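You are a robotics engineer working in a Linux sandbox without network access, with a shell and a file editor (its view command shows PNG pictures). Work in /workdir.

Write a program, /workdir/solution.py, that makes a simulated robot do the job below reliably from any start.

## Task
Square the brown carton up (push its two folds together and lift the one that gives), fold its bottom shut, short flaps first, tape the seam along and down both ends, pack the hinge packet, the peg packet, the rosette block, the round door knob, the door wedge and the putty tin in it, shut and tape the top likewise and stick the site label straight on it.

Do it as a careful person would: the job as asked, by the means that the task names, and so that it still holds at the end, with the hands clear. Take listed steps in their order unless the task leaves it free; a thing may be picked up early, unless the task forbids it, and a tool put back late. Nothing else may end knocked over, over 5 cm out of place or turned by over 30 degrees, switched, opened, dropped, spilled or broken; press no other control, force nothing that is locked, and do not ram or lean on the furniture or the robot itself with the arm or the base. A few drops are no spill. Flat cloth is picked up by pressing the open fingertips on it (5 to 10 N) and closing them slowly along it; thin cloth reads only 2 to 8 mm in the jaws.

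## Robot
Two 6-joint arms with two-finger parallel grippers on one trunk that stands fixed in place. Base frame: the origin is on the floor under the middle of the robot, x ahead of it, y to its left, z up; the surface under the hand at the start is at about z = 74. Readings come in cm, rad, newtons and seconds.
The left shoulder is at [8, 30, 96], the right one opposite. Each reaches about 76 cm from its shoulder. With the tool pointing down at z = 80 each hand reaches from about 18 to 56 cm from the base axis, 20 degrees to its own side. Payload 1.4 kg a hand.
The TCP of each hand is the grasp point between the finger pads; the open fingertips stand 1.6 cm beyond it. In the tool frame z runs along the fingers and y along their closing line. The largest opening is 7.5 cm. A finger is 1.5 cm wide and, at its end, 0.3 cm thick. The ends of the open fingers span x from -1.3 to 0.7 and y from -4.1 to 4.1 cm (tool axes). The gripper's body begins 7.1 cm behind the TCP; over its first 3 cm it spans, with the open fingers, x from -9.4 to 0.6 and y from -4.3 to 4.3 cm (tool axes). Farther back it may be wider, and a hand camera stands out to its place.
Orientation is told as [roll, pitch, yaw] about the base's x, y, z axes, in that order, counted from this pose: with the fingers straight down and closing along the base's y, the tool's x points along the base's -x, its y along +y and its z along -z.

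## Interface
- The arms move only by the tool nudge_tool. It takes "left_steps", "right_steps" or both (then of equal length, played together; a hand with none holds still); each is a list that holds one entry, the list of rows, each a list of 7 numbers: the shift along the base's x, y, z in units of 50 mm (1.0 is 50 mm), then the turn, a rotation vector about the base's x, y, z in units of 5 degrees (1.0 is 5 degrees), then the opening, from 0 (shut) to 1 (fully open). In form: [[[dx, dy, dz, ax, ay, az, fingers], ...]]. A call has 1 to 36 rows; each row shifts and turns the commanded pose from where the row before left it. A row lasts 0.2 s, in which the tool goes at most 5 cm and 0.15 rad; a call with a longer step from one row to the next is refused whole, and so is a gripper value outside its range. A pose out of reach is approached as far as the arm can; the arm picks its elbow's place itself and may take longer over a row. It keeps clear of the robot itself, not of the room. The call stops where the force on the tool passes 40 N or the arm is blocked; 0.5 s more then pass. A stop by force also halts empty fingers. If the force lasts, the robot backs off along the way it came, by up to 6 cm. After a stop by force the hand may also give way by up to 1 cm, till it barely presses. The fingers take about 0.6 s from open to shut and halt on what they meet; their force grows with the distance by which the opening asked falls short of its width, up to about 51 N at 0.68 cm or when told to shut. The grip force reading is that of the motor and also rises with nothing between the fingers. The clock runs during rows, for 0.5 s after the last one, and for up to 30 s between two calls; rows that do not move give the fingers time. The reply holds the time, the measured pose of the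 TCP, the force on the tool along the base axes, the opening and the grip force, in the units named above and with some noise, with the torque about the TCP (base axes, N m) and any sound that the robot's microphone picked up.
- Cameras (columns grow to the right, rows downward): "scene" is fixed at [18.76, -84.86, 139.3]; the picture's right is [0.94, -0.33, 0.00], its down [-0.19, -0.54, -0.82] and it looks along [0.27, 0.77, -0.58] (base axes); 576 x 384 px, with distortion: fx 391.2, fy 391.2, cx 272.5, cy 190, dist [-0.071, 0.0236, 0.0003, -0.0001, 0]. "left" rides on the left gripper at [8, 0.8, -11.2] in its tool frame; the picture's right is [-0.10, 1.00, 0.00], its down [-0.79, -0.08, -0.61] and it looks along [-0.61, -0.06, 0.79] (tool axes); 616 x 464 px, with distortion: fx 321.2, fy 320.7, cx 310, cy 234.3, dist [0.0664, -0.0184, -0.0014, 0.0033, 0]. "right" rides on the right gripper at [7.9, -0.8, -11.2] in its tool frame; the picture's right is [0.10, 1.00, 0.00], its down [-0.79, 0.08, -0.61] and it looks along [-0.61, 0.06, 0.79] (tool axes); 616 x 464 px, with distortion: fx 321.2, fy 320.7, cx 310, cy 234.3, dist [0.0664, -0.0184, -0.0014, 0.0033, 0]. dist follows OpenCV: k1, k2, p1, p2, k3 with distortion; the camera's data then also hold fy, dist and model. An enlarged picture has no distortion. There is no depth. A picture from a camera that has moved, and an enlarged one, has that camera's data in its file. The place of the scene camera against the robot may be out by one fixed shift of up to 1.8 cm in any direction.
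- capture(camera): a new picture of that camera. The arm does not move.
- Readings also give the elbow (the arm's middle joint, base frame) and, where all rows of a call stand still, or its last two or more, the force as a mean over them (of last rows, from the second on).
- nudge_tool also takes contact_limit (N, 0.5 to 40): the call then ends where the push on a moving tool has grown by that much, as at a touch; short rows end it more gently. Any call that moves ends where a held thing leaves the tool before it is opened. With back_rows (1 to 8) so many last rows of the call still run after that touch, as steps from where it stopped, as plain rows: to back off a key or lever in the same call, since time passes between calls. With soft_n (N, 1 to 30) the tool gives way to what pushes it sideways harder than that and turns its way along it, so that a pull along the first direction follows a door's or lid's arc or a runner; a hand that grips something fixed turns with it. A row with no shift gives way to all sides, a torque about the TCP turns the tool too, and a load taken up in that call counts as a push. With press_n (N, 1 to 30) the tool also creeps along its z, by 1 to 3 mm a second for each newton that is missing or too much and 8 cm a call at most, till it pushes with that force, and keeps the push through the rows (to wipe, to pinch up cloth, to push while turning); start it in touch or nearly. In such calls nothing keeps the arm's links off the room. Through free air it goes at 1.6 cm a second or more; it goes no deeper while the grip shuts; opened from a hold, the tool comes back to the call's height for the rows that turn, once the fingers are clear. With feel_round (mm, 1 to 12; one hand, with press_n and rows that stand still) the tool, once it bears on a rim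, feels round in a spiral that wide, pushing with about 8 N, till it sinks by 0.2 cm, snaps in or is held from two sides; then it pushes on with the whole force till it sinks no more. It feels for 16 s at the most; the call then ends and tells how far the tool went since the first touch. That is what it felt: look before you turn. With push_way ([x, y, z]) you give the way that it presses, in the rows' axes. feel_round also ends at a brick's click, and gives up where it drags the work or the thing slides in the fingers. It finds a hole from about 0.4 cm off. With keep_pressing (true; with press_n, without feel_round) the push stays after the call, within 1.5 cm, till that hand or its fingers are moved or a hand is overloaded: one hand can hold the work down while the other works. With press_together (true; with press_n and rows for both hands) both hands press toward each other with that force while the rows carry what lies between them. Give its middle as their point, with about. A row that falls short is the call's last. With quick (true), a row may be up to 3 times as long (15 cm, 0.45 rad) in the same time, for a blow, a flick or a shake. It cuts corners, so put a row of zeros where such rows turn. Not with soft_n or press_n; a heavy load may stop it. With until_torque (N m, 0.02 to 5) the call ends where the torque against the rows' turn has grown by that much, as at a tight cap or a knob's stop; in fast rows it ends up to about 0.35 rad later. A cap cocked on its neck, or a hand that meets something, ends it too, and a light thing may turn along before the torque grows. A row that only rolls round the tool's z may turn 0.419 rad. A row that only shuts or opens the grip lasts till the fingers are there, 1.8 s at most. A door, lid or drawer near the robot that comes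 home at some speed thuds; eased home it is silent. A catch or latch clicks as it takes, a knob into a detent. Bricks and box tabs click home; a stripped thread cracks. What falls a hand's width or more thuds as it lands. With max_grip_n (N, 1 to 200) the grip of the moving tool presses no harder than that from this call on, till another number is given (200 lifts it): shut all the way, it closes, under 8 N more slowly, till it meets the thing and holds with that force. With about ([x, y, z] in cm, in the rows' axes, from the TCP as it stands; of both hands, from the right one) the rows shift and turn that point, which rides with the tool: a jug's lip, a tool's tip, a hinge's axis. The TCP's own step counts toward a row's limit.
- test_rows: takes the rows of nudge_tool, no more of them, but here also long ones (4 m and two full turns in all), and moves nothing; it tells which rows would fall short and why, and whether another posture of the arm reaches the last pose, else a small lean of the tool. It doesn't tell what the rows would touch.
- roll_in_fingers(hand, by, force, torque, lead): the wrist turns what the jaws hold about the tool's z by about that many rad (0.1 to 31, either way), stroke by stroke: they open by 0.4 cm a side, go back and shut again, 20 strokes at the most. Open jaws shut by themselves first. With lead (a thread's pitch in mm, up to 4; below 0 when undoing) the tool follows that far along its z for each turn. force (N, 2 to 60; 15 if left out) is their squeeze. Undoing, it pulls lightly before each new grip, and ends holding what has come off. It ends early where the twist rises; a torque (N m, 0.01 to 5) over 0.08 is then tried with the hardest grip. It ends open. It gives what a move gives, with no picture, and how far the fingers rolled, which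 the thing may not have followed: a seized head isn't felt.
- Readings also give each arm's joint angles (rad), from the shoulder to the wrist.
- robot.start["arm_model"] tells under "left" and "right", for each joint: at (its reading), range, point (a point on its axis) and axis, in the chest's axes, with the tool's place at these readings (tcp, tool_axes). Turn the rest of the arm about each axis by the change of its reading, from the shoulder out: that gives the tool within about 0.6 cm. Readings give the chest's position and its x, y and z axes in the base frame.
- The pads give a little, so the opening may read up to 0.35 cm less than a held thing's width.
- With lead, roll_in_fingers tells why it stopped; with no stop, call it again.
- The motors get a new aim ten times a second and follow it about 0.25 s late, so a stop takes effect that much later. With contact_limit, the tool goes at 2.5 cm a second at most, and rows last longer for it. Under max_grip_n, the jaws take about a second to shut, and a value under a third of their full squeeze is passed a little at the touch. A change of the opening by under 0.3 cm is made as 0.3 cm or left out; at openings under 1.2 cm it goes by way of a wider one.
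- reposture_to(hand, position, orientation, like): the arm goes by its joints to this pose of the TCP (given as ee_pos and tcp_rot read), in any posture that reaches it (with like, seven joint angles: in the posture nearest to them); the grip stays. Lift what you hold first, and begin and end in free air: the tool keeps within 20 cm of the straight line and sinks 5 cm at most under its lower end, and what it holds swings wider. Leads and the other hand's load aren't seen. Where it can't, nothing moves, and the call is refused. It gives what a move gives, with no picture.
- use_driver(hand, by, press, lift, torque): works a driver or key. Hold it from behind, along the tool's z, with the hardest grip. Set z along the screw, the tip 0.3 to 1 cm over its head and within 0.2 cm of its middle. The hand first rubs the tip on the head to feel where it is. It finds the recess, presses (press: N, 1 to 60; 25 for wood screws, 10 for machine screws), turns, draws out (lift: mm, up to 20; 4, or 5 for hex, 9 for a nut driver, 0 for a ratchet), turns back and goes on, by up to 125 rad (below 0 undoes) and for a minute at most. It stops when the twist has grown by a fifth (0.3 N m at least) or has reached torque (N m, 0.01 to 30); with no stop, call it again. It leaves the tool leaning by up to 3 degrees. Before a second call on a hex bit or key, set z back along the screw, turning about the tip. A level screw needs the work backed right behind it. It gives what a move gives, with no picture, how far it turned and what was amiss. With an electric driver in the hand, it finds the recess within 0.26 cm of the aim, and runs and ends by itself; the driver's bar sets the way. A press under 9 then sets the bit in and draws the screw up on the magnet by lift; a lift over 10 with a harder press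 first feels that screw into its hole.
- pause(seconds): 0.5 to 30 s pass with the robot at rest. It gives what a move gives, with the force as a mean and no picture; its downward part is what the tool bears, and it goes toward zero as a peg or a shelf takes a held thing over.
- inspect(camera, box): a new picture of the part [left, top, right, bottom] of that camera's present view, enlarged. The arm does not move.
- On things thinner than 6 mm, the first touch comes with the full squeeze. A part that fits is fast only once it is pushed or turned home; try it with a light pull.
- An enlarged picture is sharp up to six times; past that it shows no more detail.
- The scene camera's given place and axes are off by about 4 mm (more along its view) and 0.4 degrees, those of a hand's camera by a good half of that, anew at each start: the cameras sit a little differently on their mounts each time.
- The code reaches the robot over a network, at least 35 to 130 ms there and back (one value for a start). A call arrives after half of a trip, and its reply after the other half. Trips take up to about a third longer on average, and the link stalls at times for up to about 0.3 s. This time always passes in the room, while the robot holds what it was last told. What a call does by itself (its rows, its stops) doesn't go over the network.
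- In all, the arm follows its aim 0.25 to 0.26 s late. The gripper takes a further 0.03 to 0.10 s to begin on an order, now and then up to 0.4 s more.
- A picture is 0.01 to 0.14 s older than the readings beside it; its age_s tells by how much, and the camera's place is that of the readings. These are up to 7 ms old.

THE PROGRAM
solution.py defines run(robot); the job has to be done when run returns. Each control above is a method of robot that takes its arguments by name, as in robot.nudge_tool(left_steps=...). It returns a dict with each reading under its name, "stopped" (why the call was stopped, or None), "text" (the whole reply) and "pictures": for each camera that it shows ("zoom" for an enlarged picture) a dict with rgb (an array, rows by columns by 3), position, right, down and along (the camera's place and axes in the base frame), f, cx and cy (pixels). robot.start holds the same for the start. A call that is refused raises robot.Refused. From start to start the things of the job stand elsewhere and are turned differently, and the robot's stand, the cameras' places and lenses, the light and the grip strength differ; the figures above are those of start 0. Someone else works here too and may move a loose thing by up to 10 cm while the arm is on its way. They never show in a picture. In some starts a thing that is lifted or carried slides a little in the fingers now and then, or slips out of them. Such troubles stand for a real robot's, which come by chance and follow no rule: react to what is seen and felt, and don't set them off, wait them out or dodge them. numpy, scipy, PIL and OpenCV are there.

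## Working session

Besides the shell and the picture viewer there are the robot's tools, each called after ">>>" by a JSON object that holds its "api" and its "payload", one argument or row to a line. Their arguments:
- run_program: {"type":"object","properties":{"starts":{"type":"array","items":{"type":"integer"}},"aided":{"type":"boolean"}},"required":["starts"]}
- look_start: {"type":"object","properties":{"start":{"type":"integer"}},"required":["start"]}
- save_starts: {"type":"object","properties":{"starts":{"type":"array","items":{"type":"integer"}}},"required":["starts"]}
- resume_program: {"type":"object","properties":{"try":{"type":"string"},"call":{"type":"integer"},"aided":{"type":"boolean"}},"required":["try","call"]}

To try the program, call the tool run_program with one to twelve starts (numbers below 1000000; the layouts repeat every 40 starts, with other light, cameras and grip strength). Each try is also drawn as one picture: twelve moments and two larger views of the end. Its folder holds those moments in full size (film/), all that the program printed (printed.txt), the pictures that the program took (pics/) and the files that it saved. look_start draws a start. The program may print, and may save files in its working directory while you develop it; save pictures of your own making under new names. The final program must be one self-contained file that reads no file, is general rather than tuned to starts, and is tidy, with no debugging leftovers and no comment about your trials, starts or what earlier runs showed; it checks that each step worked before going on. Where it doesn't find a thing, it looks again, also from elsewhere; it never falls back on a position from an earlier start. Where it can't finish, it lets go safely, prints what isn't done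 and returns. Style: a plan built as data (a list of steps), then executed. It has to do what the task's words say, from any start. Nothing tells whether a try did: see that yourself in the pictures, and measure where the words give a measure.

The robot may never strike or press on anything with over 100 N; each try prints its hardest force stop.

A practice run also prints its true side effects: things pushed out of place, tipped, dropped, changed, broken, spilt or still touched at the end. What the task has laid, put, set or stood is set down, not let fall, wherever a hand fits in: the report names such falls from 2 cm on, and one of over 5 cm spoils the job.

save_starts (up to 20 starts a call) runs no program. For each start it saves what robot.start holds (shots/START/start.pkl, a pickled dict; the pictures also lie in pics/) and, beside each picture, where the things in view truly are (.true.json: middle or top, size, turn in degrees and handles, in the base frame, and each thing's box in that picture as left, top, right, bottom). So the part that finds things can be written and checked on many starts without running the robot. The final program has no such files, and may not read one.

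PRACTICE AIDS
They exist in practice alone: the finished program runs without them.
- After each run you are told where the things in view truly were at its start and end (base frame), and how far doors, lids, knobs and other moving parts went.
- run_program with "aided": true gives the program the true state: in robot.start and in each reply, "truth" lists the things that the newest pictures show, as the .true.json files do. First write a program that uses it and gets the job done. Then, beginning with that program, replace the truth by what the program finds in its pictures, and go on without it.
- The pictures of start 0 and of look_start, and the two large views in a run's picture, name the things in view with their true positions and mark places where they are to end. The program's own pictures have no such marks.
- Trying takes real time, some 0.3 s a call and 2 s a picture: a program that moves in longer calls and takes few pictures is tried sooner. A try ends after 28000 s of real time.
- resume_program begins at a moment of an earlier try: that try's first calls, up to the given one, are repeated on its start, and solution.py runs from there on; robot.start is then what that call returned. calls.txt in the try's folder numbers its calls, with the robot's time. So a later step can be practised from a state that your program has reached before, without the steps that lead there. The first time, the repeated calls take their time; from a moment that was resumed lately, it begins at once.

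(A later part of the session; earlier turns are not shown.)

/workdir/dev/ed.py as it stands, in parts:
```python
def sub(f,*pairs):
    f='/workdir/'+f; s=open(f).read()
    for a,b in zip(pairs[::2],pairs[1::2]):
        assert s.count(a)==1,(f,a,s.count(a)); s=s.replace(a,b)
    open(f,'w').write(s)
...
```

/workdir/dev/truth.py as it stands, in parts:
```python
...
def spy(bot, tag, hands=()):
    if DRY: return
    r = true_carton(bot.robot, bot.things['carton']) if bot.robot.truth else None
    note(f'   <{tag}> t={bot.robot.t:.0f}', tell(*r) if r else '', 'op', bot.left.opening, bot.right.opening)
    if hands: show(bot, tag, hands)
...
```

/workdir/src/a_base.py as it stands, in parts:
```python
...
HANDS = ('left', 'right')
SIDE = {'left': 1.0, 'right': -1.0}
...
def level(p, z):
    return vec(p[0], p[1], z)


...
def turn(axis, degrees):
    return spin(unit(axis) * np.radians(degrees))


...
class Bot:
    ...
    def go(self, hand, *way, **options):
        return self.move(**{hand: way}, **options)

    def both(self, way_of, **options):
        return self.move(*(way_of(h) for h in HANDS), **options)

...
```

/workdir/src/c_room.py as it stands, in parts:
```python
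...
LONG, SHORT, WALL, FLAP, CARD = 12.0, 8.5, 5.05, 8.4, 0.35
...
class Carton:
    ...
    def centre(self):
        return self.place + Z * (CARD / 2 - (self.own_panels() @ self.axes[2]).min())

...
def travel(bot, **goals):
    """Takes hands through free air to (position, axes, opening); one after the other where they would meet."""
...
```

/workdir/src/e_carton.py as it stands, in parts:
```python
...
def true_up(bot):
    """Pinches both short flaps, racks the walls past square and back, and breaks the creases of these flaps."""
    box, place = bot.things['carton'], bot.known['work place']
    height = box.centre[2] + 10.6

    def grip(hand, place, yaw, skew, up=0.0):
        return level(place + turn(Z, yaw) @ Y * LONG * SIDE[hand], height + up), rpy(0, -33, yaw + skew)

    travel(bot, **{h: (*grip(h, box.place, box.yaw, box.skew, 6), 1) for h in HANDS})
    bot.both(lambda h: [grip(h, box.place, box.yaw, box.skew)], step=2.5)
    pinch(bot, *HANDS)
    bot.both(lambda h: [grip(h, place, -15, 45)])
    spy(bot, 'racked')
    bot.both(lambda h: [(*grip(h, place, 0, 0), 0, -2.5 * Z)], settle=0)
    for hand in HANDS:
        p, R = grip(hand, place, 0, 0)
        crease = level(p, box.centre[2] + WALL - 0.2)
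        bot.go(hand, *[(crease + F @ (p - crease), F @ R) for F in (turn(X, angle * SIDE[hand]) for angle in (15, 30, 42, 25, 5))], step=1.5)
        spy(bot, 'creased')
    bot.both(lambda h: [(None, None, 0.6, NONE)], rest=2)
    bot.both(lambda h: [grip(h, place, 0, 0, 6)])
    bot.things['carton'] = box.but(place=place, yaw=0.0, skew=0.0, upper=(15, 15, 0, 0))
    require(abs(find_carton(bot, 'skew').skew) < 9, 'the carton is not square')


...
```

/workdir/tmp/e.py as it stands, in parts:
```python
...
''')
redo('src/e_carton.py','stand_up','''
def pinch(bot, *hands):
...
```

```bash
cd /workdir && cat src/c_room.py src/d_see.py src/f_turn.py src/g_tape.py
```

```text
# ---------------------------------------------------------------- the things and the room between them

LONG, SHORT, WALL, FLAP, CARD = 12.0, 8.5, 5.05, 8.4, 0.35
ITEMS = {'hinge packet': (8.0, 4.8, 2.8), 'peg packet': (7.5, 4.5, 3.4), 'rosette block': (5.6, 5.6, 2.4),
         'round door knob': (4.8, 4.8, 3.9), 'door wedge': (8.4, 3.6, 3.0), 'putty tin': (5.4, 5.4, 3.4)}
SIZES = {**ITEMS, 'gun': (30.7, 12.5, 5.8), 'feeder': (15.2, 12.0, 7.5)}


class Thing:
    """An upright block of the given size, by default standing on the table."""

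    def __init__(self, size, place, yaw=0.0, foot=TABLE):
        self.size, self.yaw = np.array(size, float), yaw
        self.centre = level(place, foot + size[2] / 2)

    @property
    def axes(self):
        return turn(Z, self.yaw)

    def block(self):
        return self

    def distance(self, points):
        beyond = np.abs((points - self.centre) @ self.axes) - self.size / 2
        return norm(np.maximum(beyond, 0)) + np.minimum(beyond.max(-1), 0)


class Carton:
    """The carton as twelve panels. Its own x runs along the short walls, y along the long ones, z to the upper end.

    A pitch of -90 lays that end toward the robot; a skew of -90 folds the walls flat.
    Flap angles (0 open, 90 shut) are those of the left, right, near and far flap.
    """

    def __init__(self, place, yaw, pitch=0.0, skew=0.0, upper=(0, 0, 0, 0), lower=(0, 0, 0, 0)):
        self.place, self.yaw, self.pitch, self.skew = level(place, TABLE), yaw, pitch, skew
        self.upper, self.lower = np.array(upper, float), np.array(lower, float)

    def but(self, **changes):
        return Carton(**{**vars(self), **changes})

    @property
    def axes(self):
        return turn(Z, self.yaw) @ turn(Y, self.pitch)

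    @property
    def centre(self):
        return self.place + Z * (CARD / 2 - (self.own_panels() @ self.axes[2]).min())

    def own_panels(self):
        short = vec(cos(self.skew), sin(self.skew), 0)
        walls = [(s * LONG * Y, short, SHORT, s * np.cross(short, Z), WALL - 0.2) for s in (1, -1)]
        walls += [(s * SHORT * short, Y, LONG, -s * X, WALL + 0.15) for s in (-1, 1)]
        panels = [[mid + along * half * i + Z * hinge * j for i, j in ((-1, -1), (1, -1), (1, 1), (-1, 1))]
                  for mid, along, half, _, hinge in walls]
        for end, angles in ((Z, self.upper), (-Z, self.lower)):
            for (mid, along, half, inward, hinge), angle in zip(walls, angles):
                flap = FLAP * (end * cos(angle) + inward * sin(angle))
                panels.append([mid + end * hinge + along * (half - 0.3) * i + flap * j
                               for i, j in ((-1, 0), (1, 0), (1, 1), (-1, 1))])
        return np.array(panels)

    def panels(self):
        return self.centre + self.own_panels() @ self.axes.T

    def block(self):
        corners = (self.panels().reshape(-1, 3) - self.place) @ turn(Z, self.yaw)
        low, high = corners.min(0) - CARD / 2, corners.max(0) + CARD / 2
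        return Thing(high - low, self.place + turn(Z, self.yaw) @ (low + high) / 2, self.yaw)


PLATFORM = Thing((29, 91, 10.2), (2.5, 0), foot=76)
FINGER = np.array([(0.4, -1.3), (-0.4, -1.3), (0.3, 0), (-1.5, 0), (0.1, 1.3), (-2.6, 1.3), (-0.2, 2.6), (-3.9, 2.6),
                   (-0.4, 4.2), (-3, 4.2), (-5.7, 4.2), (-8.3, 5.2)])
PALM = np.array([(x, y, -7, 1.8) for x in (-1, -4.4, -7.8) for y in (-2.7, 0, 2.7)]
                + [(-4.4, 0, z, 3.1) for z in (-10.5, -13.5, -16.6)]
                + [(8, 0, -11.2, 1.8), (5, 0, -11, 0.8), (2, 0, -11, 0.8)])


def line(a, b, count):
    return np.linspace(a, b, count)


def balls(points, radius):
    return np.column_stack([points, np.broadcast_to(radius, len(points))])


def moved(spheres, p, R):
    return balls(p + spheres[:, :3] @ R.T, spheres[:, 3])


def body(hand, q, opening):
    """Spheres (centre and radius) that fill an arm with its hand."""
    p, R, points, axes = chain(hand, q)
    radius = 0.3 + 0.15 * (FINGER[:, 1] + 1.3)
    fingers = [np.column_stack([FINGER[:, 0], s * (opening / 2 + radius - 0.15), -FINGER[:, 1], radius]) for s in (1, -1)]
    motor = SIDE[hand] * axes[4] * 7.2
    return np.vstack([moved(np.vstack([*fingers, PALM]), p, R), balls(line(points[4], points[4] + motor, 3), 3.1),
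                      balls(line(points[3], points[3] + motor, 2), 3.3), balls(line(points[3], points[2], 7), 4.3),
                      balls(line(points[2], points[1], 6), 5.0)])


def gap(a, b):
    return (cdist(a[:, :3], b[:, :3]) - a[:, 3:] - b[:, 3]).min()


def room(spheres, blocks):
    return min((block.distance(spheres[:, :3]) - spheres[:, 3]).min() for block in blocks)


def blocks_of(bot, *but):
    return [thing.block() for name, thing in bot.things.items() if name not in but]


def clearance(bot, hand, pose, opening, blocks):
    """How far the arm and what it holds keep from the blocks, the table and the platform; below 0 out of reach."""
    q, margin = joints(hand, *pose)
    if margin < 0:
        return 30 * margin - 5
    spheres = body(hand, q, opening)
    plain = room(spheres[:-3], [PLATFORM])
    spheres = np.vstack([spheres, moved(bot.arm[hand].held, *pose)])
    return min(plain, room(spheres, blocks or [PLATFORM]), (spheres[:, 2] - spheres[:, 3]).min() - TABLE + 1.5)


def ways_between(hand, start, end):
    """Ways from pose to pose: through the joints, then over rising heights, then by postures off to the side."""
    for height in (0, 86, 92, 98, 104, 110):
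        rise, fall = ([(q, R) for q in line(p, level(p, max(p[2], height)), int(max(height - p[2], 0) / 3) + 1)]
                      for p, R in (start, end))
        rise, fall = ([part[0]] + [pose for pose in part[1:] if joints(hand, *pose)[1] > 0] for part in (rise, fall))
        yield rise[1:] + swing(hand, rise[-1], fall[-1]) + fall[-2::-1]
    chance, ends = np.random.default_rng(0), np.array([joints(hand, *pose)[0] for pose in (start, end)])
    for spread in line(0.15, 0.5, 120):
        q = chance.dirichlet((1, 1)) @ ends + spread * chance.normal(size=6)
        by = chain(hand, np.clip(q, LIMITS[:, 0] + 0.1, LIMITS[:, 1] - 0.1))[:2]
        yield swing(hand, start, by) + swing(hand, by, end)


def route(bot, hand, end, opening):
    """The first way to a pose that keeps clear of all things; at its ends it may be as near as they are."""
    start, blocks = bot.arm[hand].aim, blocks_of(bot)
    width = 7.5 * max(opening, bot.arm[hand].grip)
    ends = [(pose[0], clearance(bot, hand, pose, width, blocks)) for pose in (start, end)]
    best = (-np.inf, None)
    for way in ways_between(hand, start, end):
        spare = np.inf
        for pose in way:
            asked = min(2.5, *(free - 0.3 + 0.25 * norm(pose[0] - p) for p, free in ends))
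            spare = min(spare, clearance(bot, hand, pose, width, blocks) - asked)
            if spare < best[0]:
                break
        if spare > best[0] + 0.2 or spare >= 0:
            best = spare, way
        if spare >= 0:
            break
    require(best[0] > -2, f'no free way for the {hand} hand')
    return [(*pose, opening) for pose in best[1]]


def travel(bot, **goals):
    """Takes hands through free air to (position, axes, opening); one after the other where they would meet."""
    ways = {h: route(bot, h, goal[:2], goal[2]) for h, goal in goals.items()}

    def least_gap(stages):
        at = {h: bot.arm[h].aim for h in HANDS}
        gaps = []
        for stage in stages:
            for k in range(max(map(len, stage.values()))):
                at.update({h: way[min(k, len(way) - 1)][:2] for h, way in stage.items()})
                gaps.append(gap(*(body(h, joints(h, *at[h])[0], 7.5) for h in HANDS)))
        return min(min(gaps), 3.0)

    singly = [{h: way} for h, way in ways.items()]
    for stage in max(([ways], singly, singly[::-1]), key=least_gap):
        bot.move(**stage, step=4.5, turn_step=0.14)
    bot.regain()


def eyeing(target, bearing, slope, distance):
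    """The tool pose whose camera sees a point beside the fingers, looking along a bearing and down a slope."""
    out = -turn(Z, bearing) @ X
    R = end_on(out, 90 - slope - 16)
    return target + distance * (out * cos(slope) + Z * sin(slope)) - R @ vec(8, 0, -11.2), R


def end_on(out, lean):
    """Tool axes for a hand that leans toward `out` and closes across it, with its camera on that side."""
    return frame(-Z * cos(lean) - out * sin(lean), np.cross(out, Z))


def against(edge, way, R, depth):
    """The TCP at which shut fingers, pushing along `way` with their tips `depth` below a level edge, touch it."""
    h = np.linspace(-1.6, 4.6, 63)
    back = np.interp(h, [-1.6, 0, 2.5, 3.8, 4.6], [-0.6, -2, -4.5, -6.5, -9.4])
    rims = np.vstack([np.column_stack([x, s * (0.79 + 0.305 * h), -h]) for x in (back, 0.59 - 0.07 * h) for s in (1, -1)])
    rims = rims @ R.T
    height, along = rims[:, 2].min() + depth, np.cross(Z, way)
    return edge - Z * height - way * (rims[rims[:, 2] <= height] @ way).max() - along * (1.2 * R[:, 2] @ along)


# ---------------------------------------------------------------- seeing

def watch_carton(bot, hands):
    box = bot.things['carton']
    target = level(box.place, min(box.centre[2], 85))
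    travel(bot, **{h: (*eyeing(target, -55 * SIDE[h], 38, 47), 1) for h in hands})
    return [bot.look(h) for h in HANDS] + [close_up(bot, box.centre, 20)]


def approach(bot, name, plan):
    """Takes the hands to where the plan has them hover, and looks once more; follows a thing that has been moved."""
    for _ in range(4):
        before, hover = bot.things[name], plan()[0]
        travel(bot, **hover)
        after = look_again(bot, name, list(hover))
        if norm(after.centre - before.centre) < 1.5 and abs(wrap(after.yaw - before.yaw)) < 12:
            return plan()
    raise Trouble(f'the {name} does not stay in one place')


# ---------------------------------------------------------------- turning the carton

def swivel(bot, half, lever, first, degrees, place):
    """Turns the shut carton on the table: two fingers push opposite walls, each near one end of its wall."""
    box = bot.things['carton']
    top = box.centre[2] + WALL + CARD

    def stage(hand, share, push=0.0, away=0.0, up=0.0):
        out = turn(Z, first + degrees * share) @ X * SIDE[hand]
        edge = box.place + (place - box.place) * share + out * (half + CARD / 2 + away)
        edge = level(edge + np.cross(Z, out) * lever * np.sign(degrees), top + up)
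        offset = edge - vec(6, 30 * SIDE[hand], top)
        R = rpy(0, -np.clip(2 * (norm(offset) - 37), 15, 35) - 1.5 * up, heading(offset))
        return against(edge, -out, R, 2.5), R, 0, -push * out

    travel(bot, **{h: stage(h, 0, away=1.6, up=5)[:3] for h in HANDS})
    bot.both(lambda h: [stage(h, 0, away=1.6), stage(h, 0)], step=2)
    count = int(abs(degrees) / 10) + 1
    bot.both(lambda h: [stage(h, share, 1.5) for share in line(0, 1, count + 1)[1:]], step=1.5, rest=1)
    spy(bot, 'swivel')
    bot.both(lambda h: [stage(h, 1, away=1.5), stage(h, 1, away=2, up=5)], step=2)
    bot.things['carton'] = box.but(place=place, yaw=wrap(box.yaw + degrees, 180) if abs(first + degrees - 90) < 45 and half == LONG
                                   else box.yaw + degrees)
    return find_carton(bot)


def turn_round(bot):
    """Turns the carton end for end."""
    place = taping_place(bot)
    box = bot.things['carton']
    box = swivel(bot, SHORT, 8, box.yaw, 100 - box.yaw, place)
    box = swivel(bot, LONG, 5.5, box.yaw - 90, 180 - box.yaw, place)
    require(abs(box.yaw) < 14 and norm(box.place - place) < 5, 'the carton has not turned round')


def clasp(bot, tilt, degrees, place, yaw, depth=0.0, force=8.0):
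    """Takes the carton between both open hands by its end walls, turns it about its length and sets it down."""
    box = bot.things['carton']
    goal = box.but(place=place, yaw=yaw, pitch=box.pitch + degrees)

    def stage(hand, share, push=0.0, away=0.0, up=0.0):
        now = box.but(place=box.place + (place - box.place) * share, yaw=box.yaw + (yaw - box.yaw) * share,
                      pitch=box.pitch + degrees * share)
        out, F = now.axes[:, 1] * SIDE[hand], turn(Z, now.yaw) @ turn(Y, tilt + degrees * share)
        R = frame(F @ X * cos(52) - out * sin(52), np.cross(F @ X, out))
        return tip(now.centre + out * (LONG + CARD + away) - F @ X * depth + Z * up, R), R, 0.8, -push * out

    lift = 1.0 if degrees else 0.0
    travel(bot, **{h: stage(h, 0, away=3, up=2)[:3] for h in HANDS})
    bot.both(lambda h: [stage(h, 0, away=1)], settle=1)
    bot.both(lambda h: [stage(h, 0), stage(h, 0, force)], step=0.6)
    spy(bot, 'clasp')
    bot.both(lambda h: [stage(h, share, force, up=lift) for share in line(0, 1, 10)], step=1.5)
    spy(bot, 'turned')
    bot.both(lambda h: [stage(h, 1, force, up=-0.2), stage(h, 1), stage(h, 1, away=1.5)], step=0.6)
    bot.both(lambda h: [stage(h, 1, away=3, up=3)])
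    bot.things['carton'] = goal


def lay_over(bot):
    """Lays the carton on a long wall, with its open end toward the robot."""
    clasp(bot, 25, 90, vec(max(43, bot.known['work place'][0] - 1), -2, TABLE), 0.0)
    box = bot.things['carton']
    bot.things['carton'] = box.but(pitch=-90.0, upper=box.lower, lower=box.upper)
    find_carton(bot)


# ---------------------------------------------------------------- the tape gun

ROLLER, HANDLE, ROLL = vec(14.15, -5.05, 0), vec(-7, -1.7, 0.1), vec(3.4, 0.8, 0)
REVERSED = rpy(0, 0, 180)
GUN = np.array([(u, -1.7, 0, 1.9) for u in (-13.8, -11, -8, -5)]
               + [(*(ROLL + 2.8 * turn(Z, angle) @ X), 3.0) for angle in range(0, 360, 60)]
               + [(10, -3, 0, 2.9), (14.15, -5, 1.5, 1.4), (14.15, -5, -1.5, 1.4)])


def hold_of(gun, grip, up=0.0):
    return gun.centre + gun.axes @ HANDLE + up * Z, gun.axes @ grip


def carrying_grip(home):
    """The fingers point the farther ahead, the farther away the gun belongs."""
    return rpy(0, np.interp(home.centre[0], [40, 52], [-12, -35]), 0)


def taping_place(bot):
    """A little to the right of the work place, as far as the feeder leaves room for the gun."""
    places = [bot.known['work place'] + y * Y for y in (-5, -4, -3, -2, -1)]
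    return max(places, key=lambda place: min(4.0, bot.things['feeder'].distance(place + vec(0, -17.6, 9))))


def parking_place(bot):
    """A free place where the gun lies across the right arm, so that the hand can take it either way round."""
    place = taping_place(bot)
    flat = bot.things['carton'].block()
    fixed = [bot.things['feeder'], Thing((30, 34, 27), place + 2 * Y)]
    lying = fixed + [Thing(flat.size + vec(0, 4, 0), middle, yaw) for middle, yaw in ((flat.centre, flat.yaw), (squaring_place(bot), flat.yaw / 2))]
    choices = []
    for radius in range(18, 49, 2):
        for bearing in range(-80, 40, 4):
            for across in (-110, -100, -90, -80, -70, 70, 80, 90, 100, 110):
                axes = turn(Z, bearing + across)
                gun = Thing(SIZES['gun'], vec(6, -30, 0) + turn(Z, bearing) @ X * radius - axes @ HANDLE, bearing + across)
                spheres = moved(GUN, gun.centre, axes)
                on_table = min(spheres[4:, 0].min() - bot.known['front edge'], spheres[4:, 1].min() - bot.known['right edge'])
                choices.append((min(room(spheres, lying), on_table + 1, 5.0), gun))
    best = (-np.inf, None)
    for free, gun in sorted(choices, key=lambda c: (-c[0], norm(c[1].centre - bot.things['gun'].centre))):
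        if free <= best[0]:
            break
        poses = [hold_of(gun, grip, up) for grip in (carrying_grip(bot.things['gun']), REVERSED) for up in (0, 8)]
        hands = [PLATFORM, fixed[0], Thing((17.4, 24.4, 19.2), place)]
        if reach('right', poses) > 0.08:
            free = min(free, *(1 + room(body('right', joints('right', *pose)[0], 5)[:-3], hands) for pose in poses))
            best = max(best, (free, gun), key=lambda choice: choice[0])
    require(best[0] > 0.5, 'there is no room to lay the tape gun by')
    note('park', best[0], best[1].centre, best[1].yaw)
    return best[1]


def take_gun(bot, grip):
    def plan():
        p, R = hold_of(bot.things['gun'], grip)
        return dict(right=(p - 5 * R[:, 2] + 2 * Z, R, 1)), p, R

    find_gun(bot)
    _, p, R = approach(bot, 'gun', plan)
    gun, arm = bot.things['gun'], bot.right
    bot.known['target'] = 'gun'
    bot.go('right', (p - 3.5 * R[:, 2], R, 0.8), settle=1)
    bot.go('right', (p,), step=1, settle=1)
    bot.go('right', (None, None, 0), rest=4)
    require(1.5 < arm.opening < 2.9, 'the handle of the tape gun is not in the fingers')
    p, R = arm.pose()
    shift, axes = R.T @ (gun.centre - p), grip.T
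    shift[1] = -(axes @ HANDLE)[1]
    bot.known['gun in hand'] = shift, axes
    arm.held, arm.load, arm.point = moved(GUN, shift, axes), (4.5, shift + axes @ X), shift + axes @ ROLLER
    del bot.things['gun']
    spy_gun(bot, 'taken')
    bot.go('right', (arm.aim[0] + 9 * Z,), step=2)


def gun_pose(bot, point, at, axes):
    """The tool pose that brings a point of the held gun to a place, with the gun's axes as given."""
    shift, held = bot.known['gun in hand']
    R = axes @ held.T
    return at - axes @ point - R @ shift, R


def lay_gun(bot, gun):
    arm = bot.right
    p, R = gun_pose(bot, NONE, gun.centre, gun.axes)
    travel(bot, right=(p + 9 * Z, R, 0))
    bot.go('right', (p + 3 * Z,), settle=1)
    spy_gun(bot, 'over')
    bot.go('right', (p,), step=0.6, rest=1)
    arm.held, arm.load, arm.point = np.zeros((0, 4)), (0.0, NONE), 1.2 * Z
    bot.go('right', (None, None, 0.7), rest=3)
    bot.go('right', (p - 5 * R[:, 2] + 2 * Z,))
    bot.things['gun'] = gun
    spy_gun(bot, 'laid')


def park_gun(bot):
    bot.known['home of the gun'], bot.known['parking place'] = bot.things['gun'], parking_place(bot)
    take_gun(bot, carrying_grip(bot.things['gun']))
    lay_gun(bot, bot.known['parking place'])


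def return_gun(bot):
    home = bot.known['home of the gun']
    take_gun(bot, carrying_grip(home))
    lay_gun(bot, home)
    gun = find_gun(bot)
    require(norm(gun.centre - home.centre) < 4 and abs(wrap(gun.yaw - home.yaw)) < 20, 'the tape gun is not back in its place')


def hold_down(bot):
    """The left hand presses on both long flaps, near the left end of the seam."""
    box = bot.things['carton']
    R = end_on(box.axes[:, 1], 40)
    p = tip(box.centre + 8.5 * box.axes[:, 1] + (WALL + CARD) * Z, R)
    travel(bot, left=(p + 4 * Z, R, 0.65))
    bot.go('left', (p + Z,), (p,), (None, None, None, -16 * Z), step=1)


def tape_seam(bot):
    """One strip: up the right end wall, along the whole seam and over the far edge, where it is cut."""
    take_gun(bot, REVERSED)
    box = bot.things['carton']
    top, along = box.centre + (WALL + CARD) * Z, box.axes[:, 1]

    def stage(y, z, lean, push=NONE):
        u, v = along * sin(lean) - Z * cos(lean), -along * cos(lean) - Z * sin(lean)
        return *gun_pose(bot, ROLLER, top + y * along + z * Z, np.column_stack([u, v, np.cross(u, v)])), 0, push

    travel(bot, right=stage(-16, 2, 8)[:3])
    bot.go('right', stage(-15, -5.5, 8), step=1.5, settle=1)
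    spy_gun(bot, 'near')
    bot.heard = ''
    bot.go('right', stage(-13.4, -5.5, 8), stage(-13.4, -5.5, 8, 5.5 * along), step=0.5, rest=2)
    spy_gun(bot, 'touch')
    bot.go('right', stage(-13.4, -0.5, 8, 5.5 * along), stage(-13.4, 1, 8, 2 * along), stage(-12.2, 1.6, 5, along),
           stage(-11.5, 1.3, 0, -2 * Z), stage(-11, 1.2, 0, -8 * Z), stage(-1, 1.2, 0, along - 8 * Z), step=0.8)
    spy_gun(bot, 'top')
    require('rip' in bot.heard, 'no tape has come off the roll')
    p, R = bot.left.aim
    bot.go('left', (None, None, None, NONE), (p + 3 * Z,), step=1)
    bot.go('left', (p + 5 * Z + 10 * along,), *swing('left', (p + 5 * Z + 10 * along, R), posture('left', ASIDE), 3), step=4.5)
    bot.go('right', stage(11.5, 1.2, -10, along - 7 * Z), stage(12.5, 1.2, -12), step=1)
    spy_gun(bot, 'end')
    bot.heard = ''
    for y, z, lean in ((16, 0.5, -15), (16, -3, -15), (16, -4.5, -10), (16.3, -4.3, -3), (16.6, -3.8, 4), (17, -3, 11)):
        bot.go('right', stage(y, z, lean), step=1)
        spy_gun(bot, 'cut')
        if 'snap' in bot.heard:
            break
    require('snap' in bot.heard, 'the tape is not cut')
    bot.go('right', stage(17, 5, -5), stage(-12, 7, 0), step=4)
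    lay_gun(bot, bot.known['parking place'])
    find_carton(bot, 'long flaps')


ASIDE = (-50, -15, 115, 65, 90, -20)
```

```bash
cd /workdir && cat dev/truth.py dev/x2.py dev/aid.py dev/dry.py dev/l.sh dev/b.sh dev/ed.py
```

```text
# ================================================================ DEV: truth stand-ins
EDGES = dict(zip(range(20), [25,36,35,23,23.5,24,28.5,18,31,35,25,29,21,24,23.5,24,29,21,21,23]))
def true_carton(P, like):
    return true_carton_(P.fresh, like) or true_carton_(P.truth, like)
def true_carton_(T, like):
    """Carton from the truth, labelled like the expected one."""
    T = {tuple(n.split()[2:]): t for n, t in T.items() if n.startswith('brown carton') and 'inside' not in n}
    sk = [t['now'] if 'back' not in n else 180 - t['now'] for n, t in T.items() if n[-1:] == ('wall',)]
    skew = (np.mean(sk) if sk else like.skew + 90) - 90
    names = ('left', 'right', 'front', 'back')
    ang = lambda end: [T[(w, end, 'flap')]['now'] if (w, end, 'flap') in T else np.nan for w in names]
    c = Carton((0, 0), 0, 0, skew, np.nan_to_num(ang('bottom')), np.nan_to_num(ang('top')))
    own = c.own_panels().mean(1)
    keys = [('left', 'wall'), ('right', 'wall'), (), ('back', 'wall')] + [(w, e, 'flap') for e in ('bottom', 'top') for w in names]
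    use = [i for i, k in enumerate(keys) if k in T]
    if len(use) < 3: return None
    A, B = own[use], np.array([T[keys[i]]['centre'] for i in use])
    C = Rotation.align_vectors(B - B.mean(0), A - A.mean(0))[0].as_matrix(); m = B.mean(0) - C @ A.mean(0)
    best = None
    for F, order in ((np.eye(3), [0, 1, 2, 3]), (np.diag([-1., -1, 1]), [1, 0, 3, 2]), (np.diag([-1., 1, -1]), [0, 1, 3, 2]), (np.diag([1., -1, -1]), [1, 0, 2, 3])):
        fit = np.trace(like.axes.T @ C @ F)
        if best is None or fit > best[0]: best = (fit, F, order)
    _, F, order = best; C = C @ F; flip = F[2, 2] < 0
    up, lo = [np.array(ang(e))[order] for e in (('top', 'bottom') if flip else ('bottom', 'top'))]
    out = Carton(m, heading(C[:, 1]) - 90, like.pitch, -skew if flip else skew, np.where(np.isnan(up), like.upper, up), np.where(np.isnan(lo), like.lower, lo))
    out.yaw = wrap(out.yaw)
    return out, m[2] - out.centre[2], np.degrees(norm(rotvec(out.axes.T @ C)))
def tell(c, dz=0, tilt=0):
    return f'xy={c.place[:2].round(1)} yaw={c.yaw:.0f} skew={c.skew:.0f} up={c.upper.round().astype(int)} lo={c.lower.round().astype(int)}' + (f' DZ={dz:.1f} TILT={tilt:.0f}' if abs(dz) > .3 or tilt > 2.5 else '')
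def spy(bot, tag, hands=()):
    if DRY: return
    r = true_carton(bot.robot, bot.things['carton']) if bot.robot.truth else None
    note(f'   <{tag}> t={bot.robot.t:.0f}', tell(*r) if r else '', 'op', bot.left.opening, bot.right.opening)
    if hands: show(bot, tag, hands)
def find_carton(bot, *free, hands=HANDS):
    views = watch_carton(bot, hands)
    if not DRY:
        for v in views: v.expect, v.free_names = vars(bot.things['carton']).copy(), free
        c, dz, tilt = true_carton(bot.robot, bot.things['carton'])
        note('   seen', tell(c, dz, tilt)); require(tilt < 12, 'carton tipped')
        bot.things['carton'] = c
    return bot.things['carton']
ALIAS = {'gun': 'blue tape gun', 'feeder': 'label feeder'}
def true_thing(bot, name):
    t = bot.robot.truth[ALIAS.get(name, name)]
    p = vec(*t['centre'])
    if name == 'feeder':
        yaw = t['yaw'] + 90
        return Thing(SIZES[name], p - 1.6 * turn(Z, yaw) @ X, yaw)
    return Thing(SIZES[name], p, t['yaw'], t['foot_top_z'][0])
def take_stock(bot):
    T = bot.robot.truth; c = T['brown carton']
    bot.things['carton'] = Carton(vec(*c['centre']) + 8.5 * turn(Z, c['yaw']) @ X, c['yaw'] + 90, -90, -88)
    for n in SIZES:
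        if ALIAS.get(n, n) in T: bot.things[n] = true_thing(bot, n)
        else: note('no truth for', n)
    import json
    k = min(range(20), key=lambda k: sum(norm(vec(*t['centre']) - vec(*T[t['name']]['centre'])) for t in json.load(open(f'/workdir/shots/{k}/pics/000_scene.true.json'))['things'] if t['name'] in T and t['name'] in (*ITEMS, 'site label', 'brown carton')))
    bot.known['front edge'], bot.known['right edge'] = EDGES[k], {5: -48}.get(k, -58)
    bot.known['work place'] = vec(max(39, min(45, EDGES[k] + 9)), 0, TABLE)
    note('layout', k, bot.known['work place'])
def watch_gun(bot):
    gun = bot.things['gun']
    off = gun.centre - vec(6, -30, 0)
    options = [eyeing(gun.centre, heading(off) + d, slope, 36) for slope in (60, 70, 50, 80) for d in (0, 25, -25)]
    pose = max(options, key=lambda pose: min(2, clearance(bot, 'right', pose, 7.5, blocks_of(bot))) + min(0.1, joints('right', *pose)[1]))
    travel(bot, right=(*pose, 1))
    return [bot.look('right'), close_up(bot, gun.centre, 16)]
def find_gun(bot):
    views = watch_gun(bot)
    if not DRY:
        for v in views: v.expect = vars(bot.things['gun']).copy()
        bot.things['gun'] = true_thing(bot, 'gun')
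    return bot.things['gun']
def spy_gun(bot, tag):
    if DRY or 'blue tape gun' not in bot.robot.truth: return
    g = bot.robot.truth['blue tape gun']; c = vec(*g['centre']); fresh = '' if 'blue tape gun' in bot.robot.fresh else 'STALE'
    if 'gun' in bot.things: return note(f'   <{tag}>', fresh, 'off', (c - bot.things['gun'].centre).round(1), 'yaw', wrap(g['yaw'] - bot.things['gun'].yaw), 'tilt', g['tilt'])
    p, R = bot.right.pose(); shift, axes = bot.known['gun in hand']; G = R @ axes; o = p + R @ shift
    d = vec(*g['handles'][0]) - c; r = np.cross(unit(G @ vec(-9.3, -1.74, 0)), unit(d)); true = c + spin(r) @ G @ ROLLER
    box = bot.things['carton']; top = box.centre + (WALL + CARD) * Z; t = true_carton(bot.robot, box)
    note(f'   <{tag}> t={bot.robot.t:.0f}', fresh, 'centre err', (G.T @ (c - o)).round(1), 'rot', np.degrees(G.T @ r).round(), *(('roller', (box.axes.T @ (true - top)).round(1), 'P', bot.right.felt().round(), tell(*t)) if G[2, 0] < -.7 else ()))
def look_again(bot, name, hands):
    views = [bot.look(h) for h in hands] + [close_up(bot, bot.things[name].centre, 22)]
    if not DRY:
        old = bot.things[name]
        for v in views: v.expect, v.free_names = vars(old).copy(), ('again', name)
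        bot.things[name] = true_carton(bot.robot, old)[0] if name == 'carton' else true_thing(bot, name)
        if norm(old.centre - bot.things[name].centre) > .7: note('   MOVED', name, bot.things[name].centre - old.centre)
    return bot.things[name]
def run(robot): dev_play(robot, [(calibrate,), (take_stock,), (park_gun,), (bring_carton,), (square_up,), (stand_up,), (true_up,), (fold_short_flaps, 157, 3), (fold_long_flaps,), (tape_seam,), (turn_round,), (hold_down,), (tape_seam,), (lay_over,), (stand_up,), (fold_short_flaps, 155, 30), (fold_long_flaps,), (tape_seam,), (turn_round,), (hold_down,), (tape_seam,), (return_gun,)])


# ================================================================ DEV ONLY
import builtins, copy, glob, pickle, time, traceback
np.set_printoptions(precision=2, suppress=True, linewidth=170, legacy='1.25')
DRY = globals().get('DRY', False)
LOG = open('log.txt', 'w')
import sys, types
SOL = sys.modules['sol'] = types.ModuleType('sol')
for _c in (Thing, Carton): _c.__module__ = 'sol'; setattr(SOL, _c.__name__, _c)
def note(*a):
    builtins.print(*[round(float(v), 2) if isinstance(v, (float, np.floating)) else v for v in a], file=LOG, flush=True)
class Proxy:
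    def __init__(s, robot):
        s.robot, s.start, s.Refused = robot, robot.start, robot.Refused
        s.truth, s.fresh, s.calls, s.last, s.t, s.reply = {}, {}, 0, 0, robot.start['t'], robot.start
        s.take(robot.start)
    def take(s, r):
        if r.get('truth'):
            s.fresh = {t['name']: t for t in r['truth']}; s.truth.update(s.fresh)
        if 'left_ee_pos' in r:
            s.t, s.last, s.reply = r['t'], s.calls, r
            odd = [l for l in r['text'].split('\n') if l and not l.startswith(('t:', 'left_', 'right_', 'chest', 'stops so far', 'left joints allow', 'right joints allow'))]
            if odd: note('   !! t=%.0f' % s.t, ' | '.join(odd)[:240], '||', r['stopped'] or '')
        return r
    def __getattr__(s, name):
        def call(**k):
            s.calls += 1
            return s.take(getattr(s.robot, name)(**k))
        return call
VIEWS = []
class DevBot(Bot):
    def look(b, camera, box=None):
        v = Bot.look(b, camera, box)
        v.truth, v.t, v.tag, v.sum = b.robot.fresh, b.robot.t, b.known.get('tag'), int(v.rgb.sum())
        VIEWS.append(v)
        return v
    def solve(b, hand, p, R, opening):
        if DRY: DRY(b, hand, p, R, opening)
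        return Bot.solve(b, hand, p, R, opening) if not DRY else joints(hand, p, R)[0]
def show(b, tag='', hands=HANDS):
    if DRY: return
    for h in hands:
        a = b.arm[h]; p, R = a.pose(); r = b.robot.reply
        note(f"[{tag}] t={b.robot.t:.0f} {h[0]} p={p.round(1)} dp={(p - a.aim[0]).round(1)} dR={np.degrees(rotvec(R @ a.aim[1].T)).round(0)} P={a.felt().round(1)} op={a.opening} gf={r[h + '_gripper_force']}")
def light(v):
    w = copy.copy(v); w.rgb = w.free = None; w.shape = v.rgb.shape if v.rgb is not None else v.shape
    return w.__dict__
def dev_play(robot, plan):
    P = Proxy(robot); b = DevBot(P); first = 0; snaps = {}
    if P.t > .2:
        found = [(abs(t - P.t) + sum(norm(v['at'][h] - b.arm[h].read_at[0]) for h in HANDS), -i, t, f)
                 for i, f in enumerate(sorted(glob.glob('/workdir/runs/*/index.pkl'))) for t, v in pickle.load(open(f, 'rb')).items()]
        gap, _, t, f = min(found); S = pickle.load(open(f.replace('index', 'state'), 'rb'))[t]
        note('resumed', f, t, gap, S['name'])
        for h in HANDS: b.arm[h].__dict__.update(S['arms'][h])
        b.mount, b.known, first, P.calls, P.truth = S['mount'], S['known'], S['k'] + 1, S['call'], {**S['truth'], **P.truth}
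        b.things = S['things']
        w = View.__new__(View); w.__dict__.update(b.known['whole scene']); w.rgb = np.zeros(w.shape, np.uint8); b.known['whole scene'] = w
        first = globals().get('FIRST', first)
    try:
        for k, (step, *args) in list(enumerate(plan))[first:]:
            b.known['tag'] = step.__name__; t0 = time.process_time()
            step(b, *args)
            note(f'== {k} {step.__name__} t={P.t:.1f} call={P.last} cpu={time.process_time() - t0:.0f}')
            if DRY: DRY(b, None, step.__name__); continue
            known = {n: light(v) if n == 'whole scene' else v for n, v in b.known.items() if n != 'survey'}
            snaps[P.t] = copy.deepcopy(dict(at={h: b.arm[h].read_at[0] for h in HANDS}, arms={h: b.arm[h].__dict__ for h in HANDS}, mount=b.mount, known=known, things=b.things, k=k, name=step.__name__, call=P.last, truth=P.truth))
    except Exception as e:
        note('FAILED in', k, step.__name__, 't=%.0f' % P.t, repr(e), '' if isinstance(e, Trouble) else traceback.format_exc()[-600:], '|', ' < '.join(f'{f.name}:{f.lineno}' for f in traceback.extract_tb(e.__traceback__)[:0:-1]))
        if DRY: builtins.print('FAILED in', step.__name__, traceback.format_exc()[-700:] if not isinstance(e, Trouble) else e)
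        else: show(b, 'fail'); b.look('scene')
    if not DRY:
        pickle.dump(snaps, open('state.pkl', 'wb')); pickle.dump({t: dict(at=v['at']) for t, v in snaps.items()}, open('index.pkl', 'wb'))
        pickle.dump(dict(views=[light(v) for v in VIEWS], truth=P.truth, offset={h: b.arm[h].offset for h in HANDS}), open('views.pkl', 'wb'))
"""dry run: python3 dev/dry.py exp.py layouts... -> reach margins and gaps per step"""
import sys,glob,pickle,json,os,numpy as np
os.makedirs('/workdir/tmp/dry',exist_ok=True); exp=os.path.abspath(sys.argv[1]); os.chdir('/workdir/tmp/dry')
W=[]
def DRY(b,hand,p,R=None,opening=None):
    if hand is None:
        if W:
            m=min(W,key=lambda w:w[0]); g=min(W,key=lambda w:w[1]); c=min(W,key=lambda w:w[2][0]); out=[]
            if m[0]<.04: out.append(f'margin {m[0]:.2f} {m[3][0]} {m[4].round()} q={np.degrees(m[5]).round()} L{m[6]}')
            if g[1]<0.5: out.append(f'arms {g[1]:.1f} L{g[6]}')
            if c[2][0]<0.7: out.append(f'{c[2][1]} {c[2][0]:.1f} {c[3][0]} {c[4].round()} L{c[6]}')
            if out: print(f'  {K} {p}:',' | '.join(out))
        W.clear(); return
    q,mg=joints(hand,p,R); B=body(hand,q,7.5*opening); AT[hand]=B; o='left' if hand=='right' else 'right'
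    H=np.vstack([B,moved(b.arm[hand].held,p,R)]); f=sys._getframe()
    while f.f_code.co_name in('DRY','solve','move','go','both'): f=f.f_back
    cl=[(room(B[:-3],[PLATFORM]),'platform')]+[(room(H,[t.block()]),n) for n,t in b.things.items() if n!='carton' and not (n==b.known.get('target'))]
    W.append((mg,gap(B,AT[o]) if o in AT else 9,min(cl),hand,p,q,f'{f.f_code.co_name}:{f.f_lineno-f.f_code.co_firstlineno}'+(f'<{f.f_back.f_code.co_name}' if f.f_code.co_name=='travel' else '')))
AT={}
exec(''.join(open(f).read() for f in sorted(glob.glob('/workdir/src/*.py'))+['/workdir/dev/aid.py','/workdir/dev/truth.py',exp]))
class Fake:
    Refused=Exception
    def __init__(s,k):
        s.start=pickle.load(open(f'/workdir/shots/{k}/start.pkl','rb')); s.r={k:v for k,v in s.start.items() if k!='pictures'}; s.r.update(text='',stopped=None); T={}
        for c in('scene','left','right'):
            for t in json.load(open(f'/workdir/shots/{k}/pics/000_{c}.true.json'))['things']: T[t['name']]=t
        for d in sorted(glob.glob(f'/workdir/runs/*_start{k}/views.pkl'))[:1]:
            for v in pickle.load(open(d,'rb'))['views'][:22]: T.update({n:t for n,t in v['truth'].items() if n not in T})
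        if 'label feeder' not in T:
            l=T['site label']; T['label feeder']=dict(l,name='label feeder',centre=vec(*l['centre'])+2.6*turn(Z,l['yaw']+90)@X)
        if 'blue tape gun' not in T: T['blue tape gun']=dict(name='blue tape gun',centre=[T['brown carton']['centre'][0]+3,T['brown carton']['centre'][1]-39,76.9],yaw=0,foot_top_z=[74])
        s.start['truth']=list(T.values()); s.pose={h:read_pose(s.r,h) for h in HANDS}
    def nudge_tool(s,**k):
        for h in HANDS:
            for row in k.get(h+'_steps',[[]])[0]:
                p,R=s.pose[h]; s.pose[h]=(p+5*vec(*row[:3]),spin(np.radians(5*vec(*row[3:6])))@R); s.r[h+'_opening']=max(row[6]*7.5,.27)
            s.r[h+'_ee_pos']=s.pose[h][0]; s.r[h+'_tcp_rot']=Rotation.from_matrix(s.pose[h][1]@DOWN).as_euler('xyz')
        s.r['t']+=.5+.2*max(len(k.get(h+'_steps',[[]])[0]) for h in HANDS); return dict(s.r)
    def pause(s,seconds): s.r['t']+=seconds; return dict(s.r)
def calibrate(b): to_posture(b,REST)
def require(c,m):
    if not c and any(w in m for w in ('free way','no room','reach')): print('  ',K,'REQ',m,sys._getframe(1).f_lineno,sys._getframe(3).f_code.co_name,sys._getframe(3).f_lineno)
def close_up(*a): pass
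DevBot.look=lambda *a,**k:None
Arm.pose=lambda s:getattr(s,'aim',None) or chain(s.hand,s.angles())[:2]
Bot.settle=lambda *a:None
for K in (map(int,sys.argv[2:]) if sys.argv[2:] else range(20)):
    AT.clear(); W.clear(); f=Fake(K); run(f)
print('t',round(f.r['t']))
#!/bin/bash
# dev/l.sh [run number] [from pattern] : logs of the last run
cd /workdir/runs; n=${1:-$(ls | tail -1 | cut -c1-3)}; for d in ${n}_*; do echo "#### $d"; if [ -n "$2" ]; then sed -n "/$2/,\$p" $d/log.txt; else cat $d/log.txt; fi | grep -v '^   !! t=[0-9]* heard: rip || *$' | cut -c1-${W:-230}; done
#!/bin/bash
cd /workdir; cat src/*.py dev/aid.py dev/truth.py "$@" > solution.py; python3 -m py_compile solution.py
def sub(f,*pairs):
    f='/workdir/'+f; s=open(f).read()
    for a,b in zip(pairs[::2],pairs[1::2]):
        assert s.count(a)==1,(f,a,s.count(a)); s=s.replace(a,b)
    open(f,'w').write(s)
def redo(f,name,text):
    """replace a top-level def"""
    import re
    f='/workdir/'+f; s=open(f).read(); m=re.search(r'^(def|class) '+name+r'\b.*?(?=^\S|\Z)',s,re.S|re.M); assert m,name
    tail=s[m.end():]; open(f,'w').write(s[:m.start()]+text.strip('\n')+('\n\n\n' if tail else '\n')+tail)
```

```bash
cd /workdir && python3 - <<'E'
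import sys; sys.path.insert(0,'dev')
from ed import *
sub('src/e_carton.py','''    for hand in HANDS:
        p, R = grip(hand, place, 0, 0)
        crease = level(p, box.centre[2] + WALL - 0.2)
        bot.go(hand, *[(crease + F @ (p - crease), F @ R) for F in (turn(X, angle * SIDE[hand]) for angle in (15, 30, 42, 25, 5))], step=1.5)
        spy(bot, 'creased')
''','''    for side in (1, -1):
        bot.both(lambda h: [bent(h, side * angle * (1 if SIDE[h] == side else 0.6)) for angle in (14, 28, 40, 20, 0)], step=1.5)
        spy(bot, 'creased')
''','''    travel(bot, **{h: (*grip(h, box.place, box.yaw, box.skew, 6), 1) for h in HANDS})
''','''    def bent(hand, roll):
        (p, R), F = grip(hand, place, 0, 0), turn(X, roll)
        crease = level(p, box.centre[2] + WALL - 0.2)
        return crease + F @ (p - crease), F @ R

    travel(bot, **{h: (*grip(h, box.place, box.yaw, box.skew, 6), 1) for h in HANDS})
''')
E
python3 dev/dry.py dev/x2.py 0 1 7
```

```text
  0 stand_up: margin 0.02 l [29.  5. 91.] q=[ 56.   8. 174. -79.  94. -73.] Ltravel:15<stand_up
  0 true_up: arms -0.2 Ltrue_up:20
  1 fold_long_flaps: margin 0.01 l [42.  9. 96.] q=[  8.  47.  70.  87.  11. -63.] Lfold_long_flaps:32
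  7 bring_carton: arms 0.4 Ltravel:15<approach | platform -0.5 l [23. 10. 81.] Ltravel:15<approach
  7 square_up: margin -0.04 l [ 31.  36. 107.] q=[-27.  -5.  89.  90.  54. -81.] Ltravel:15<watch_carton
  7 stand_up: margin -0.07 l [29. 19. 91.] q=[  5. -47. 179. -13.  45. -86.] Ltravel:15<stand_up
  7 true_up: arms -0.2 Ltrue_up:20
  7 fold_long_flaps: margin -0.06 l [36. 12. 96.] q=[  5.  37.  90.  91.  13. -77.] Lfold_long_flaps:32
  7 lay_over: feeder 0.6 r [ 43. -16.  83.] Lclasp:19
t 640
```

```bash
cd /workdir && sed -i 's/(1 if SIDE\[h\] == side else 0.6)/(1 if SIDE[h] == side else 0.7)/' src/e_carton.py && python3 dev/dry.py dev/x2.py 0 && dev/b.sh dev/x2.py
```

```text
  0 stand_up: margin 0.02 l [29.  5. 91.] q=[ 56.   8. 174. -79.  94. -73.] Ltravel:15<stand_up
t 620
```

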